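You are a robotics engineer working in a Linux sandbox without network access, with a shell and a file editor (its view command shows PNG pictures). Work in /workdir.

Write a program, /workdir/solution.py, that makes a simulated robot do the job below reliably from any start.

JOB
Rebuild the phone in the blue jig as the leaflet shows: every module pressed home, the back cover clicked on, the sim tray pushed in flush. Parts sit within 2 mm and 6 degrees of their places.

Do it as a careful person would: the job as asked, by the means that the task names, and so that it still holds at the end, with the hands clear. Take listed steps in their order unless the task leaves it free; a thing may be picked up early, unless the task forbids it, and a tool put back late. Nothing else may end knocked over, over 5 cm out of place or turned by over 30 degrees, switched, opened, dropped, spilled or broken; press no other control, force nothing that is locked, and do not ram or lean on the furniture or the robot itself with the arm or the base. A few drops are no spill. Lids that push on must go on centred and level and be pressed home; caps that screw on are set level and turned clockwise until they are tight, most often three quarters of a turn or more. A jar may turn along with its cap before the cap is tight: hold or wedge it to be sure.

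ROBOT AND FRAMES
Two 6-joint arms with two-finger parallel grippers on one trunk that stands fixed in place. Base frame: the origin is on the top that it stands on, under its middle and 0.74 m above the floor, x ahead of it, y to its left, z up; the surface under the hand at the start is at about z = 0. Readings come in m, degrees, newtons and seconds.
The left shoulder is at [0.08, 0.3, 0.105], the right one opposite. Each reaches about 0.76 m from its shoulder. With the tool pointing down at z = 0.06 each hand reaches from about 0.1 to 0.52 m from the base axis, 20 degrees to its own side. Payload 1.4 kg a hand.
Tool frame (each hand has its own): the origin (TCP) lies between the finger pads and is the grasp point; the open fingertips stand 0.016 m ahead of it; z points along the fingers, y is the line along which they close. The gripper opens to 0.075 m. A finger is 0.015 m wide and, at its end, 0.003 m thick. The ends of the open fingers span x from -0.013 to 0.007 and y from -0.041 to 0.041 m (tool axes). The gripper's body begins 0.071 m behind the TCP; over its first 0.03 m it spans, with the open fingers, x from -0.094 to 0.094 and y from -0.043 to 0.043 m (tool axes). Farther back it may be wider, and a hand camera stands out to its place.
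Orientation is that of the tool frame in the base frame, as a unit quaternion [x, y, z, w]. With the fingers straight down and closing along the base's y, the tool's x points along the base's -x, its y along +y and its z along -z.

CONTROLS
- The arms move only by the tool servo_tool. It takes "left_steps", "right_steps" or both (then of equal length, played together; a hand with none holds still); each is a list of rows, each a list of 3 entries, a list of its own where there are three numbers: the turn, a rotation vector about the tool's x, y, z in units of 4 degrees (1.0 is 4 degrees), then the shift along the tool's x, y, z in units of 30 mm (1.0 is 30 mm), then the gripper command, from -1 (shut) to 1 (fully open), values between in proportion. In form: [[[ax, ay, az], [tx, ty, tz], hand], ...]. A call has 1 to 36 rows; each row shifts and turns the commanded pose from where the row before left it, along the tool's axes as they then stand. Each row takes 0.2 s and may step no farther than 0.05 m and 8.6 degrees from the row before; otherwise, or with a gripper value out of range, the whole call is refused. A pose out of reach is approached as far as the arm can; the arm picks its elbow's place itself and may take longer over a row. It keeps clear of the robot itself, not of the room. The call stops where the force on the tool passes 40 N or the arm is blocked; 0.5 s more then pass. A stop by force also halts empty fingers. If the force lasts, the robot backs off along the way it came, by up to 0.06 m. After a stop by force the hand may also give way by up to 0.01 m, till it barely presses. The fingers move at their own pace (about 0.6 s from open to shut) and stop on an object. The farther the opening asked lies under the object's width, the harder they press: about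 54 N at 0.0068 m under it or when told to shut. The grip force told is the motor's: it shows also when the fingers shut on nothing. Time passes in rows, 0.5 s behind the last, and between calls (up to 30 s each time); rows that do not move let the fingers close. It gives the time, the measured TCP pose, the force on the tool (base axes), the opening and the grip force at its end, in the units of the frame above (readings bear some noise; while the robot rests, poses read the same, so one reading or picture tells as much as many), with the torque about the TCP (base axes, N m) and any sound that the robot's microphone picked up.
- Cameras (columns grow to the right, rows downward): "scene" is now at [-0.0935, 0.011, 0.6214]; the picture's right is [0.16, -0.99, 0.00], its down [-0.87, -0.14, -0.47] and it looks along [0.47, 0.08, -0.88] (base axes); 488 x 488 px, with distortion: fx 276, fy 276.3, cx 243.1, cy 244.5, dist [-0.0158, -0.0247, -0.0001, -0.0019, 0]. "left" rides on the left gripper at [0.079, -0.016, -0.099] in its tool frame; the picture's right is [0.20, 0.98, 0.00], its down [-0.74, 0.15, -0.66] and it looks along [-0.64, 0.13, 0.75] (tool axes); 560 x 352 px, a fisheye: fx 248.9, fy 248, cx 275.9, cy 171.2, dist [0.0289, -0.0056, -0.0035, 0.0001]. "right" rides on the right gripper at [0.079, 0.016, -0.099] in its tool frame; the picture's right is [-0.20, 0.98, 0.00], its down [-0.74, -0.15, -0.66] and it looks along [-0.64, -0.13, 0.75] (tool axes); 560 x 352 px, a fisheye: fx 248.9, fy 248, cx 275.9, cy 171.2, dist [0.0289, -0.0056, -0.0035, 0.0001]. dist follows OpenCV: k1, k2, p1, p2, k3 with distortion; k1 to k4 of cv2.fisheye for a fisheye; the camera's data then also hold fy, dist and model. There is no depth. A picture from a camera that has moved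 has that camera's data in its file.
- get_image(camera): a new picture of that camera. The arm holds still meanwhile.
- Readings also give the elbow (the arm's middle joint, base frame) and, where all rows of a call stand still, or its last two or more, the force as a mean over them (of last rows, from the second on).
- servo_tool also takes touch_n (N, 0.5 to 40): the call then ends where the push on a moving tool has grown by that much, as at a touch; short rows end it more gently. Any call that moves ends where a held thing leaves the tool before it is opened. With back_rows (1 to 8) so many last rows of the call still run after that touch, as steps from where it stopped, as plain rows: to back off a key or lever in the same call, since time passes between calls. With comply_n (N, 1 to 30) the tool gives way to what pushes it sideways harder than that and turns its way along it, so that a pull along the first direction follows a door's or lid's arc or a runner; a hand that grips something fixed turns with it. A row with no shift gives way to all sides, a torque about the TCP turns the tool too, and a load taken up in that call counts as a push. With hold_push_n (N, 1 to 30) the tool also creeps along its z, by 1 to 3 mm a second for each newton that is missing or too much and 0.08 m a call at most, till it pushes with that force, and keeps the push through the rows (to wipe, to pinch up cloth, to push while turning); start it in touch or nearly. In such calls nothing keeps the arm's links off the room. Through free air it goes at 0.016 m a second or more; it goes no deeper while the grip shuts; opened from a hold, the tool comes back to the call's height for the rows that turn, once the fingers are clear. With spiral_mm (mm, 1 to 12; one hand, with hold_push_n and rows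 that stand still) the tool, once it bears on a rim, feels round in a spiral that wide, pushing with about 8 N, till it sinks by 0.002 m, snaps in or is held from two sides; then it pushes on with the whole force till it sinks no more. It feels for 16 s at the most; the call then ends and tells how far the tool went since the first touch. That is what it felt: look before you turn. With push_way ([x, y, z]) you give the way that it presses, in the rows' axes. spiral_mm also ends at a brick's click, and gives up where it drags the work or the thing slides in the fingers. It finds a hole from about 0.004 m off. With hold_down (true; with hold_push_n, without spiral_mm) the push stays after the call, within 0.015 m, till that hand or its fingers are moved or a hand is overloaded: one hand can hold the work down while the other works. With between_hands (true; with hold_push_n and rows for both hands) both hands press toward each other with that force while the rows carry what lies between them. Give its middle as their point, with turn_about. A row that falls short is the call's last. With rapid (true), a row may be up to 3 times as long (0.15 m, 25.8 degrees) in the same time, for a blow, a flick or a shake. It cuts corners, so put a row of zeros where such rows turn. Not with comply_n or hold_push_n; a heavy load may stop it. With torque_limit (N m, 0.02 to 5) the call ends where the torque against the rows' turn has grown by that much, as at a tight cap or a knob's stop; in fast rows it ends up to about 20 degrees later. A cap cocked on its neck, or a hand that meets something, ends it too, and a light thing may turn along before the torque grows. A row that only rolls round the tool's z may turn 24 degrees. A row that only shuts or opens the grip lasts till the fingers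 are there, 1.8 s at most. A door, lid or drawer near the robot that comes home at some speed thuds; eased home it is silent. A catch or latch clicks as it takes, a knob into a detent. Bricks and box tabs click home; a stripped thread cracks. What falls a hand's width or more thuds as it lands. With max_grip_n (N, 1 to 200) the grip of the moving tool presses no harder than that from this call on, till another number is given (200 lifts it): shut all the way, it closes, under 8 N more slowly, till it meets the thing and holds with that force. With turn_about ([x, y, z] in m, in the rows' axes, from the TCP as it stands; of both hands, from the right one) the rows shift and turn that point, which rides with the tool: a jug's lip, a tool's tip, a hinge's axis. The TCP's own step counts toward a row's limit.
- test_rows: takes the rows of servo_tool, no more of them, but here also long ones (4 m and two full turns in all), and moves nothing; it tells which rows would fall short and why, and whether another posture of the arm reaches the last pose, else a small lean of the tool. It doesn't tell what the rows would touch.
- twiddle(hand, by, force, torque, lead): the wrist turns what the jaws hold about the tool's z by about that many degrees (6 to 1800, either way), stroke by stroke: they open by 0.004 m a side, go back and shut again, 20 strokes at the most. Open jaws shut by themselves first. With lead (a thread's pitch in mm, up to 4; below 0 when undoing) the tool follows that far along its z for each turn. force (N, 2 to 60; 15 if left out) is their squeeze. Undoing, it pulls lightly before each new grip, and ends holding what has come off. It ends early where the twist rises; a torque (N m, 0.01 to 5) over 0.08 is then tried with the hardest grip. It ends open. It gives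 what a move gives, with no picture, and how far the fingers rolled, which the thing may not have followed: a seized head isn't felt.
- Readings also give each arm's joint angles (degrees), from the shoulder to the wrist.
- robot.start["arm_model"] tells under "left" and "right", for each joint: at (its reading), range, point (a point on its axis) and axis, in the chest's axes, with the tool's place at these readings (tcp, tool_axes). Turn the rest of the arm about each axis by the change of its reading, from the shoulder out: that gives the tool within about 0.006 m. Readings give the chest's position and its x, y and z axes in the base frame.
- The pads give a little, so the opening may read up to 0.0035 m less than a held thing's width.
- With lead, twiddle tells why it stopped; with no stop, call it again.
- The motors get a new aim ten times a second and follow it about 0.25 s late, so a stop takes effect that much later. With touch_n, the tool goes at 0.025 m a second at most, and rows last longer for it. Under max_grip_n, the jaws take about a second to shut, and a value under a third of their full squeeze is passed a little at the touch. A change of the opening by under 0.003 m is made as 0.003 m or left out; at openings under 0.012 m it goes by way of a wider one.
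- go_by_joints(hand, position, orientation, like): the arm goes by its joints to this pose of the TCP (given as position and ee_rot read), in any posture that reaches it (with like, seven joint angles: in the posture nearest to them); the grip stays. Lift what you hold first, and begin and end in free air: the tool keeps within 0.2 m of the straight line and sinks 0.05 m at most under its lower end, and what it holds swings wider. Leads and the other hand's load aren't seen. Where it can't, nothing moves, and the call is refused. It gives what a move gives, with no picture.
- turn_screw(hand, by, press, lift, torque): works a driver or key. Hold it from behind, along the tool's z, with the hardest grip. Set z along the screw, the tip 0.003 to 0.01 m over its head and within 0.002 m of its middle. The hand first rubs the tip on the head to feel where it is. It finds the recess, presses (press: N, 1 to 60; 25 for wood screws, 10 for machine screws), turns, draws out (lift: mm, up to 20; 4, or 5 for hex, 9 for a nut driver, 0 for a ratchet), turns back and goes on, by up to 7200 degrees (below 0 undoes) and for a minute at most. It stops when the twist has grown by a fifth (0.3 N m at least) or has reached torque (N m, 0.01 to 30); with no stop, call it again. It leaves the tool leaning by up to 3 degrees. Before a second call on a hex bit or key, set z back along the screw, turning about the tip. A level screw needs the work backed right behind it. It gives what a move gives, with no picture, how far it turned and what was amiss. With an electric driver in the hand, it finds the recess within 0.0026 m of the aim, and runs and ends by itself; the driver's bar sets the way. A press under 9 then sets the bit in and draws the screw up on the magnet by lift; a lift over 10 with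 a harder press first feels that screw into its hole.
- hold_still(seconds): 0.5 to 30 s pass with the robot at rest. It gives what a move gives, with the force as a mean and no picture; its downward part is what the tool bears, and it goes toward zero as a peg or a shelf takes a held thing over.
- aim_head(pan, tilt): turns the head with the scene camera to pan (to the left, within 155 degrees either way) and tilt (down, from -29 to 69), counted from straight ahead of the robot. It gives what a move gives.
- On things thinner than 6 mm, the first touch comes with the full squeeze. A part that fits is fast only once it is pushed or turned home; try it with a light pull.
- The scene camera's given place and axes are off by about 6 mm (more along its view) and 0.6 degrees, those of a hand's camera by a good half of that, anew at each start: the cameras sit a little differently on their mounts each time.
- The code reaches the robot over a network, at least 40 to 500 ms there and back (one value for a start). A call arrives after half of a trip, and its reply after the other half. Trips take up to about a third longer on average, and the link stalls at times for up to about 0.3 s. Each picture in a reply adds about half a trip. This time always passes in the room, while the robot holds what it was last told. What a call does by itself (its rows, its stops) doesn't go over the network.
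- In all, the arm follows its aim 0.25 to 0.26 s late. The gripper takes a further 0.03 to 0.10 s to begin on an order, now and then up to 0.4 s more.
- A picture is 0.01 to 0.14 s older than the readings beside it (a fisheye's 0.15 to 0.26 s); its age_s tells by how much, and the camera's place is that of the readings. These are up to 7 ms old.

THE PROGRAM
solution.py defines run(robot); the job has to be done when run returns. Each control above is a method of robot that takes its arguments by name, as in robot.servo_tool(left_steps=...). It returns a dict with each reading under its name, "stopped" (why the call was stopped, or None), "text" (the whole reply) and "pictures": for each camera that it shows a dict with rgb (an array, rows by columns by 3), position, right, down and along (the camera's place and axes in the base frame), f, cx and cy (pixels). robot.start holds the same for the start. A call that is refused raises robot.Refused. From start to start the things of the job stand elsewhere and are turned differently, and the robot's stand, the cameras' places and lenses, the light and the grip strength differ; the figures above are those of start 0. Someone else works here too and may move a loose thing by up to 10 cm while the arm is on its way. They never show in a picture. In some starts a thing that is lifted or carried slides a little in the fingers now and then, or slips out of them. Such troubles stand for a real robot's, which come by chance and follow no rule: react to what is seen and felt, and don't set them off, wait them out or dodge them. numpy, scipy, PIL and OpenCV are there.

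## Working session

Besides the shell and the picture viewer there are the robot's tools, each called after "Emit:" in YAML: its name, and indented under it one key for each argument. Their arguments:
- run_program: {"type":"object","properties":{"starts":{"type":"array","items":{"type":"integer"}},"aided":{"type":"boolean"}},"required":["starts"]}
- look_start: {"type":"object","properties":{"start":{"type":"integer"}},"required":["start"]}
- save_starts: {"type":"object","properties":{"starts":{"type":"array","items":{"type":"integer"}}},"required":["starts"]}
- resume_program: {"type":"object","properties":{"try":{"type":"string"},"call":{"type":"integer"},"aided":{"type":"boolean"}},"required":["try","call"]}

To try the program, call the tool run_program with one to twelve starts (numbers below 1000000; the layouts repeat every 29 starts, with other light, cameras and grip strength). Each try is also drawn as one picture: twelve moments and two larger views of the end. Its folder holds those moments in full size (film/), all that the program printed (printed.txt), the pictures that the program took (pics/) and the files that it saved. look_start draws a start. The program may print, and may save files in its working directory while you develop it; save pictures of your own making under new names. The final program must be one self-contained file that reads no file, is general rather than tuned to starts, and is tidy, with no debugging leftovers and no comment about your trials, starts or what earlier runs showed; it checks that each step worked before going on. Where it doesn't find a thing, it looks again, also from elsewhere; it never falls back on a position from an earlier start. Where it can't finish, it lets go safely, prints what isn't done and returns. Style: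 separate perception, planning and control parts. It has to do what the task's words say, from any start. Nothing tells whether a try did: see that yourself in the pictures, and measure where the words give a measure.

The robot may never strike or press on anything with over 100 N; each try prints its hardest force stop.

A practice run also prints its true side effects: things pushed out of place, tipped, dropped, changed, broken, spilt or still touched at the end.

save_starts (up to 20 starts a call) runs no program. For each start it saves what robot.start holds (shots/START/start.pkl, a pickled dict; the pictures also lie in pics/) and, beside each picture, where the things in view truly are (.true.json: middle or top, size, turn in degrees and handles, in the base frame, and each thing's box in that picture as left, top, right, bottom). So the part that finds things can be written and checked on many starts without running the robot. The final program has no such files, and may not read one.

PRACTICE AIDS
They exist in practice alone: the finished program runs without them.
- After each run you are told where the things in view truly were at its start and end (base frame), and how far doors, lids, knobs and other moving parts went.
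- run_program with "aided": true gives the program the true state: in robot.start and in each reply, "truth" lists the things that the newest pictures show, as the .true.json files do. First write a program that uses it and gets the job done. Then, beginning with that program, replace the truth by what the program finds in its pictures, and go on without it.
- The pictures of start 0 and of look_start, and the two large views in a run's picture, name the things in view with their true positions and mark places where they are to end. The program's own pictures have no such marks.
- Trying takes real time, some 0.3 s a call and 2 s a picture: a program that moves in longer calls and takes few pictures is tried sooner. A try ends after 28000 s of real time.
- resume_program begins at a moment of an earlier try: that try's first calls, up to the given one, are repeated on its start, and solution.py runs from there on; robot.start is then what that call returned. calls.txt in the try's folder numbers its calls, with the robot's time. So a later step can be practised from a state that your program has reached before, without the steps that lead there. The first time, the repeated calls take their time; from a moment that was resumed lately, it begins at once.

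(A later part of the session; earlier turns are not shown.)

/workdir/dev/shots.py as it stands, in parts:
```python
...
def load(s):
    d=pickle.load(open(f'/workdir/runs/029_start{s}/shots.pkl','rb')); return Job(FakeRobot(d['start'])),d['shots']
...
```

```bash
cd /workdir && python - <<'E'
import pickle,numpy as np
r=pickle.load(open('runs/036_start88/rec.pkl','rb'))['rec']
last={}
for n,k,rep in r:
    for t in rep.get('truth') or []: last[t['name']]=t
for k in ('vibration motor','loudspeaker','earpiece','phone battery','back cover','small camera'): print({a:b for a,b in last[k].items() if a not in ('boxes','box')})
E
cat > dev/t75.py <<'E'
import sys,pickle,glob,numpy as np,collections
# distribution of rounded z of seated parts
C=collections.defaultdict(collections.Counter)
for d in sorted(glob.glob('/workdir/runs/036*'))[:6]:
    for n,k,rep in pickle.load(open(d+'/rec.pkl','rb'))['rec']:
        for t in rep.get('truth') or []:
            if 'centre' in t and t['tilt']==0 and t['name'] in ('vibration motor','loudspeaker','earpiece','phone battery'): C[t['name']][(round(t['centre'][2]*1000),*np.round(np.array(t['foot_top_z'])*1000).astype(int).tolist())]+=1
for k,c in C.items(): print(k,c.most_common(6))
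E
python dev/t75.py
```

```text
{'name': 'vibration motor', 'centre': [0.325, -0.023, 0.028], 'size': [0.012, 0.012, 0.006], 'yaw': -91.0, 'tilt': 0, 'foot_top_z': [0.025, 0.031]}
{'name': 'loudspeaker', 'centre': [0.304, -0.024, 0.028], 'size': [0.012, 0.026, 0.007], 'yaw': -90.0, 'tilt': 0, 'foot_top_z': [0.025, 0.031]}
{'name': 'earpiece', 'centre': [0.302, 0.075, 0.028], 'size': [0.01, 0.017, 0.006], 'yaw': -90.0, 'tilt': 0, 'foot_top_z': [0.025, 0.031]}
{'name': 'phone battery', 'centre': [0.313, 0.007, 0.028], 'size': [0.047, 0.043, 0.006], 'yaw': -90.0, 'tilt': 0, 'foot_top_z': [0.025, 0.031]}
{'name': 'back cover', 'centre': [0.318, 0.02, 0.031], 'size': [0.132, 0.06, 0.008], 'yaw': -90.0, 'tilt': 0, 'foot_top_z': [0.028, 0.035]}
{'name': 'small camera', 'centre': [0.32, 0.074, 0.028], 'size': [0.012, 0.012, 0.008], 'yaw': -90.0, 'tilt': 0, 'foot_top_z': [0.025, 0.032]}Traceback (most recent call last):
  File "/workdir/dev/t75.py", line 7, in <module>
    if 'centre' in t and t['tilt']==0 and t['name'] in ('vibration motor','loudspeaker','earpiece','phone battery'): C[t['name']][(round(t['centre'][2]*1000),*np.round(np.array(t['foot_top_z'])*1000).astype(int).tolist())]+=1
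                         ~^^^^^^^^
KeyError: 'tilt'
```

```bash
cd /workdir && ls && wc -l src/* && cat build.sh
```

```text
build.sh
dev
pics
runs
shots
solution.py
src
start0
   140 src/a_geometry.py
   193 src/b_models.py
   369 src/c_vision.py
   157 src/d_search.py
   143 src/e_estimate.py
   363 src/f_scene.py
   214 src/g_plan.py
   160 src/h_control.py
   479 src/i_job.py
  2218 total
#!/bin/bash
# build.sh [experiment]  : with an argument appends the harness and dev/<experiment>.py; without, strips the dev lines
cd /workdir
if [ -n "$1" ]; then cat src/*.py dev/harness.py dev/$1.py > solution.py
else cat src/*.py | grep -vE '^ *log\(|# dev$' > solution.py; fi
python -m py_compile solution.py && rm -rf __pycache__
```

```bash
cd /workdir && cat src/a_geometry.py src/b_models.py
```

```text
from dataclasses import dataclass, replace
from itertools import islice, product

import cv2
import numpy as np
import scipy.sparse as sparse
from scipy.optimize import least_squares
from scipy.spatial import ConvexHull
from scipy.spatial.transform import Rotation


# ----------------------------------------------------------------------------
# Geometry. Lengths are in mm, angles in degrees, poses are 4 x 4 matrices.
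# ----------------------------------------------------------------------------

def pose(shift=(0, 0, 0), turn=(0, 0, 0)):
    """Pose from a shift and a rotation vector."""
    result = np.eye(4)
    result[:3, :3] = Rotation.from_rotvec(turn, degrees=True).as_matrix()
    result[:3, 3] = shift
    return result


def flat_pose(x, y, z=0.0, yaw=0.0):
    return pose((x, y, z), (0, 0, yaw))


def hand_pose(point, yaw, pitch=0.0):
    """Fingers down at a point. At yaw 0 they close along y and the camera looks toward +x;
    a positive pitch leans the fingers the way the camera looks."""
    return flat_pose(*point, yaw) @ pose(turn=(0, 180 - pitch, 0))


def inverse(frame):
    result = np.eye(4)
    result[:3, :3] = frame[:3, :3].T
    result[:3, 3] = -frame[:3, :3].T @ frame[:3, 3]
    return result


def carry(frame, points):
    return np.asarray(points, float) @ frame[:3, :3].T + frame[:3, 3]


def turn_of(frame):
    return Rotation.from_matrix(frame[..., :3, :3]).as_rotvec(degrees=True)


def twist_of(frame):
    """Shift and rotation vector of a pose, as six numbers."""
    return np.r_[frame[:3, 3], turn_of(frame)]


def yaw_of(frame):
    return np.degrees(np.arctan2(frame[1, 0] - frame[0, 1], frame[0, 0] + frame[1, 1]))


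def tilt_of(frame):
    return np.degrees(np.arccos(np.clip(frame[2, 2], -1, 1)))


def raised(frame, height):
    return pose((0, 0, height)) @ frame


def at_height(frame, height):
    return raised(frame, height - frame[2, 3])


def wrap(angle, period=360.0):
    return (angle + period / 2) % period - period / 2


class Solid:
    """A convex piece of a model: the hull of some points, in one colour.
    With a `floor` colour it is a hollow in the pieces listed before it."""

    def __init__(self, points, colour, floor=None):
        points = np.asarray(points, float)
        planes = ConvexHull(points).equations
        planes = planes[np.unique(planes.round(5) + 0.0, axis=0, return_index=True)[1]]
        self.points, self.colour, self.floor = points, colour, floor
        self.normals, self.offsets = planes[:, :3], -planes[:, 3]
        low, high = points.min(0), points.max(0)
        steps = [np.linspace(a, b, 2 + int((b - a) / 20)) for a, b in zip(low, high)]
        self.cage = np.stack(np.meshgrid(*steps), -1).reshape(-1, 3)


def prism(outline, z0, z1, colour):
    return Solid([(x, y, z) for x, y in outline for z in (z0, z1)], colour)


def rounded(size_x, size_y, radius, steps=4):
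    """Outline of a rectangle with round corners, counter-clockwise."""
    outline = []
    for quarter, (sx, sy) in enumerate([(1, 1), (-1, 1), (-1, -1), (1, -1)]):
        for angle in np.radians(90 * quarter + np.linspace(0, 90, steps if radius else 1)):
            outline.append((sx * (size_x / 2 - radius) + radius * np.cos(angle),
                            sy * (size_y / 2 - radius) + radius * np.sin(angle)))
    return np.array(outline)


def box(x, y, size_x, size_y, z0, z1, colour, radius=0.0):
    return prism(rounded(size_x, size_y, radius) + (x, y), z0, z1, colour)


def span(x0, x1, y0, y1, z0, z1, colour):
    return box((x0 + x1) / 2, (y0 + y1) / 2, abs(x1 - x0), abs(y1 - y0), z0, z1, colour)


def disc(x, y, diameter, z0, z1, colour):
    angles = np.radians(np.arange(0, 360, 22.5))
    radius = 1.013 * diameter / 2
    return prism(np.c_[x + radius * np.cos(angles), y + radius * np.sin(angles)], z0, z1, colour)


def ring(outer, inner, z0, z1, colour):
    """The wall between two outlines with equally many points."""
    return [prism([outer[i - 1], outer[i], inner[i], inner[i - 1]], z0, z1, colour)
            for i in range(len(outer))]


def moved(solids, frame):
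    return [Solid(carry(frame, solid.points), solid.colour, solid.floor) for solid in solids]


def surface(solids, places):
    """Height of the solids' top over level places."""
    heights, (x, y) = np.zeros(len(places)), np.array(places.T, order="C")
    for solid in solids:
        low, high = solid.cage[0], solid.cage[-1]
        near = np.flatnonzero((x > low[0]) & (x < high[0]) & (y > low[1]) & (y < high[1]))
        if len(near) == 0:
            continue
        gaps, slopes = solid.offsets - places[near] @ solid.normals[:, :2].T, solid.normals[:, 2]
        levels = gaps / np.where(abs(slopes) < 1e-6, 1e-6, slopes)
        top, bottom = levels[:, slopes > -1e-6].min(1), levels[:, slopes <= -1e-6].max(1)
        changed = (top > bottom) & (top > heights[near])
        heights[near[changed]] = (top if solid.floor is None else np.minimum(bottom, heights[near]))[changed]
    return heights


# ----------------------------------------------------------------------------
# Models of the things. Each has its origin in the middle of its underside and,
# once built in, its axes along the jig's: y toward the phone's camera end.
# ----------------------------------------------------------------------------

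COLOURS = {
    "table": (185, 150, 100), "finger": (62, 60, 58), "blue": (55, 125, 215), "pad": (62, 62, 62),
    "screw": (205, 205, 205), "case": (165, 165, 165), "deck": (150, 152, 156), "rib": (62, 62, 64),
    "slot": (15, 15, 15), "pink": (200, 155, 170), "post": (170, 130, 140), "green": (40, 125, 70),
    "navy": (70, 95, 170), "chip": (65, 65, 68), "die": (100, 100, 108), "gold": (220, 175, 60),
    "steel": (200, 200, 202), "copper": (215, 125, 65), "white": (225, 225, 215), "black": (55, 55, 55),
    "red": (190, 55, 50), "glass": (50, 52, 65), "yellow": (240, 200, 60), "orange": (230, 140, 40),
    "teal": (65, 165, 160),
}

POST_TOP = 14.0
DECK = 28.0
RIM = 30.0
POCKETS = [  # middle, size and floor
    (-5.5, -12.3, 43.5, 47.9, 25.4), (0, -57.1, 54.2, 12.1, 25.4), (-14, -43.7, 26.3, 12.7, 25.4),
    (6.4, -43.7, 12.7, 12.7, 25.5), (18.6, 55.1, 14.7, 14.4, 24.6), (1.9, 55.1, 13.4, 13.3, 25.1),
    (-16.6, 55, 18.2, 11.2, 25.2)]


def jig_solids():
    solids = [box(0, 0, 83.5, 180.2, 0, 5.7, "blue"), box(0, 0, 51.9, 144.5, 5.7, 22, "pad")]
    for a in (1, -1):
        solids.append(span(-16, 16, 66.6 * a, 72.2 * a, 5.7, 26.9, "blue"))
        for b in (1, -1):
            solids += [disc(34.2 * a, 82.4 * b, 5.6, 5.7, 7.5, "screw"),
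                       span(30.6 * a, 36.1 * a, 44.2 * b, 58.2 * b, 5.7, 26.9, "blue")]
    outer, inner = rounded(56.75, 128.75, 3.75, 3), rounded(55, 127, 2.85, 3)
    solids += [box(0, 0, 60, 132, 22.4, DECK - 0.07, "case", 5.4), prism(inner, 26, DECK, "deck")]
    for x, y, size_x, size_y, _ in POCKETS:
        low, high = rounded(size_x, size_y, 0) + (x, y), rounded(size_x + 2.15, size_y + 2.15, 0) + (x, y)
        solids.append(Solid([(*p, DECK - 0.7) for p in low] + [(*p, DECK + 0.02) for p in high], "rib", "deck"))
    for x, y, size_x, size_y, floor in POCKETS:
        solids.append(Solid(box(x, y, size_x, size_y, floor, DECK - 0.68, "rib").points, "rib", "deck"))
    solids += ring(outer, inner, 25, RIM, "rib")
    solids += [box(0, y, 55.2, 1.24, 27, 29.05, "rib") for y in (46.35, 12.2)]
    return solids + [span(-30.03, -29, 20.7, 37.5, 25.2, 27.15, "slot")]


def finger_solids(opening, margin=0.0):
    """Both fingers in the tip's axes: the tool's, moved to the middle of the fingertips' edge."""
    sections = [(-0.8, -6, 6, -0.14, 2.7), (-27.3, -30.7, 5.7, 0.83, 7.66), (-67.7, -56.7, 6, 3.3, 24.4)]
    corners = [[(x, 0.5065 * opening + y, z + margin) for x in (back - margin, front + margin)
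                for y in (inner - margin, outer + margin)] for z, back, front, inner, outer in sections]
    return [Solid(np.array(lower + upper) * (1, side, 1), "finger")
            for side in (1, -1) for lower, upper in zip(corners, corners[1:])]


TIP_IN_TOOL = pose((-0.8, 0, 16.5))
TIP_LENGTH = 12.0
WIDEST = 75.0
PALM = [span(-30, 9, -80, 80, -96, -62, "finger")]
GRIPPER_BODY = np.array([*product((-94, -47, 47, 94), (-43, 0, 43), (-87.5, -117.5)), *product((-10,), (-85, 85), (-70,)),
                         *product((-50, 50), (-45, 45), (-160, -210))])


def hand_outline(opening):
    return np.vstack([GRIPPER_BODY, *(solid.points for solid in finger_solids(opening))])


@dataclass
class Grip:
    """A way to hold a part: the hand's yaws, the place of the fingertips' middle,
    the part's width there, and the pitches that the hand may have, best first."""
    yaws: tuple
    point: tuple
    width: float
    pitches: tuple = (0, 5, -5, 10, -10, 15, -15, 20, -20)


ACROSS_X, ACROSS_Y = (90, -90), (0, 180)


@dataclass(eq=False)
class Part:
    """`grips` are listed best first. `post` is its stand's place and size on its rest.
    It looks the same after a turn by `symmetry`, and its underside is `hollow` so deep.
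    `lies` are the poses in which it can lie on a level top: face up, face down, and on its sides."""
    name: str
    solids: list
    rest: str
    post: tuple
    seat: tuple
    grips: list
    snaps: bool = True
    symmetry: float = 360.0
    hollow: float = 0.0

    def __post_init__(self):
        self.size = np.ptp(np.vstack([solid.points for solid in self.solids]), axis=0)
        self.top = self.height((0, 0))
        half = self.size[:2] / 2 - 0.6
        grid = np.stack(np.meshgrid(*[np.linspace(-end, end, 2 + int(end)) for end in half]), -1).reshape(-1, 2)
        tops = surface(self.solids, grid)
        sole = self.hollow * (abs(grid) < half - 0.1).all(1)
        self.skin = np.vstack([np.c_[grid, sole][tops > 0], np.c_[grid, tops][tops > 0]])
        self.centre = pose((0, 0, self.size[2] / 2))
        sides = [(90, 0, 0), (0, 90, 0), (-90, 0, 0), (0, -90, 0)][:int(np.ceil(self.symmetry / 90))]
        self.lies = []
        for turn in [(0, 0, 0), (180, 0, 0)] + sides:
            height = abs(pose(turn=turn)[2, :3]) @ self.size
            if height < 7 * self.size[2]:
                self.lies.append(pose((0, 0, height / 2), turn) @ inverse(self.centre))

    def height(self, place):
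        return surface(self.solids, np.array([place[:2]], float))[0]


def both_ways(size_x, size_y, z):
    return [Grip(ACROSS_Y, (0, 0, z), size_y), Grip(ACROSS_X, (0, 0, z), size_x)]


def shield_solids(size_x, size_y, height, colour, holes):
    inside = Solid(box(0, 0, size_x - 1.6, size_y - 1.6, -0.02, 2, colour).points, colour, colour)
    return [box(0, 0, size_x, size_y, 0, height, colour, 1.5), inside] + [
        box(*hole, 1.1, 1.1, 2.2, height + 0.03, "black") for hole in holes]


def camera_solids(side, barrel, glass, colour):
    return [box(0, 0, side, side, 0, 5.1, "steel"), disc(0, 0, barrel, 1, 7.8, colour), disc(0, 0, glass, 1, 7.9, "glass")]


PORT_BOARD = Part(
    "port board",
    [box(0, 0, 53.7, 11.5, 0, 1.35, "navy"), box(22.3, 2.2, 7.6, 6.3, 0.5, 2.3, "gold"),
     box(11, 0, 6, 7.9, 0.5, 4.3, "chip"), box(0, -1.5, 8.4, 7.4, 0.5, 4.2, "steel"),
     box(-17.1, 0, 11.9, 7.9, 0.5, 4.3, "chip")],
    "module rest", (-45.1, -42.1, 34.6, 7.6, 14), (0, -57.1, 25.4),
    [Grip(ACROSS_Y, (0, 0, -1.4), 11.5), Grip(ACROSS_Y, (-17.1, 0, 1.4), 7.9), Grip(ACROSS_Y, (13, 0, 1.4), 7.9)])
MAIN_BOARD = Part(
    "main board",
    [box(0, 0, 53.7, 32.1, 0, 1.6, "green"), box(-10, 0, 23, 19, 1, 3.65, "chip"), box(-10, 0, 12.1, 12.2, 1, 3.75, "die"),
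     box(15, 8, 13.8, 9.9, 1, 3.55, "chip"), box(22.3, -11.2, 6.6, 6, 1, 1.9, "gold")],
    "board rest", (-45, 30, 39.5, 20.5, 14.3), (0, 29.3, DECK), both_ways(53.7, 32, -1.2) + [Grip(ACROSS_Y, (-10, 0, 1.6), 19)])
RADIO_SHIELD = Part(
    "radio shield", shield_solids(16.8, 12.9, 2.8, "copper", [(-4, 0), (4, 0)]),
    "board rest", (60.1, -40.1, 10.4, 7.4, 16), (15, 37.3, 29.5), both_ways(17, 13, 0), symmetry=180, hollow=2)
SHIELD_PLATE = Part(
    "shield plate", shield_solids(26.1, 22.1, 3, "steel", product((-8, 0, 8), (-6, 6))),
    "board rest", (-55, -28.2, 17.2, 14.5, 16), (-10, 29.3, 29.5), both_ways(26, 22, 0), symmetry=180, hollow=2)
EARPIECE = Part(
    "earpiece", [box(0, 0, 17.1, 9.9, 0, 6, "white", 0.8), box(0, 0, 12.8, 4.8, 1, 6.05, "chip")],
    "board rest", (60.2, -2.1, 11.4, 7.2, 14), (-16.6, 55, 25.2), both_ways(17, 10, 3), snaps=False, symmetry=180)
SMALL_CAMERA = Part(
    "small camera", camera_solids(11.5, 10.1, 5.75, "red"),
    "board rest", (60.2, 36, 7.7, 7.9, 14), (1.9, 55.1, 25.1), both_ways(11.5, 11.5, 2.3), symmetry=90)
LARGE_CAMERA = Part(
    "large camera", camera_solids(12.5, 10.9, 6.7, "black"),
    "board rest", (18, 36, 8.6, 8.3, 14), (18.6, 55.1, 24.6), both_ways(12.5, 12.5, 2.3), symmetry=90)
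MOTOR = Part(
    "vibration motor", [disc(0, 0, 11.3, 0, 5.7, "gold"), disc(0, 0, 7, 1, 5.8, "chip")],
    "module rest", (14.1, -2, 7.6, 7.5, 14), (6.4, -43.7, 25.5), both_ways(11.3, 11.3, 2.7), snaps=False, symmetry=0.1)
LOUDSPEAKER = Part(
    "loudspeaker", [box(0, 0, 25.7, 11.9, 0, 6.4, "black", 1), box(0, 0, 18.3, 8.3, 1, 6.5, "steel")],
    "module rest", (14.1, -42.1, 17.8, 7.7, 14), (-14, -43.7, 25.4), both_ways(25.7, 12, 3.2), symmetry=180)
BATTERY = Part(
    "battery", [box(0, 0, 42.5, 47.2, 0, 5.95, "chip"), span(-21.2, 21.2, 17.4, 23.65, 5, 6, "yellow")],
    "module rest", (-46.1, 24.2, 28, 33, 14), (-5.5, -12.3, 25.4), both_ways(42.5, 47, 2.8)[::-1], snaps=False)
LINK_STRIP = Part(
    "link strip",
    [box(0, 0, 8.4, 76, 0, 2.25, "orange")] + [box(0, y, 7.9, 7.7, 2.25, 4.6, "steel") for y in (-34.2, 34.2)],
    "module rest", (60.3, 4, 5.4, 47.4, 14), (22.3, -18, 28.1),
    [Grip(ACROSS_X, (0, y, -0.5), 8.4) for y in (0, -18, 18, -32, 32)], symmetry=180)
BACK_COVER = Part(
    "back cover",
    [box(0, 0, 59.5, 132, 0, 7.6, "teal", 5.7), box(10.6, 54.7, 33.8, 18.2, 1, 7.7, "black", 4.7),
     disc(18.9, 54.7, 12.1, 1, 7.8, "steel"), disc(2.5, 54.7, 10.8, 1, 7.8, "steel"),
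     disc(18.9, 54.7, 9.4, 1, 7.85, "glass"), disc(2.5, 54.7, 8.35, 1, 7.85, "glass")],
    None, None, (0, 0, DECK), [Grip(ACROSS_X, (0, y, 2.5), 60) for y in (0, -25, 25)], hollow=5)
SIM_TRAY = Part(
    "sim tray",
    [span(-12.6, 15.1, -8.05, 8.05, 0, 1.45, "steel"), span(-15.1, -12.6, -8, 8, 0, 1.75, "teal"),
     span(-8, 7.8, -5.5, 5.5, 0.5, 1.55, "white"), span(-2.8, 6.3, -3.85, 3.85, 0.5, 1.6, "gold")],
    "board rest", (2, -28.2, 19.8, 11.5, 14), (-15, 29.1, 25.1),
    [Grip((0,), (-10, 0, -3.2), 16, (30, 25, 35)), Grip((0,), (-12.5, 0, -2.4), 16, (20, 15)),
     Grip((0,), (-14.5, 0, -1.4), 16, (10, 5, 0))], snaps=False)

LEAFLET_ORDER = [PORT_BOARD, MAIN_BOARD, RADIO_SHIELD, SHIELD_PLATE, EARPIECE, SMALL_CAMERA, LARGE_CAMERA,
                 LOUDSPEAKER, MOTOR, BATTERY, LINK_STRIP, BACK_COVER, SIM_TRAY]


def rest_solids(name):
    return [box(0, 0, 170, 120, 0, 6, "pink")] + [
        box(*part.post[:4], 6, part.post[4], "post") for part in LEAFLET_ORDER if part.rest == name]


FIXTURES = {"jig": jig_solids(), "board rest": rest_solids("board rest"), "module rest": rest_solids("module rest")}
```

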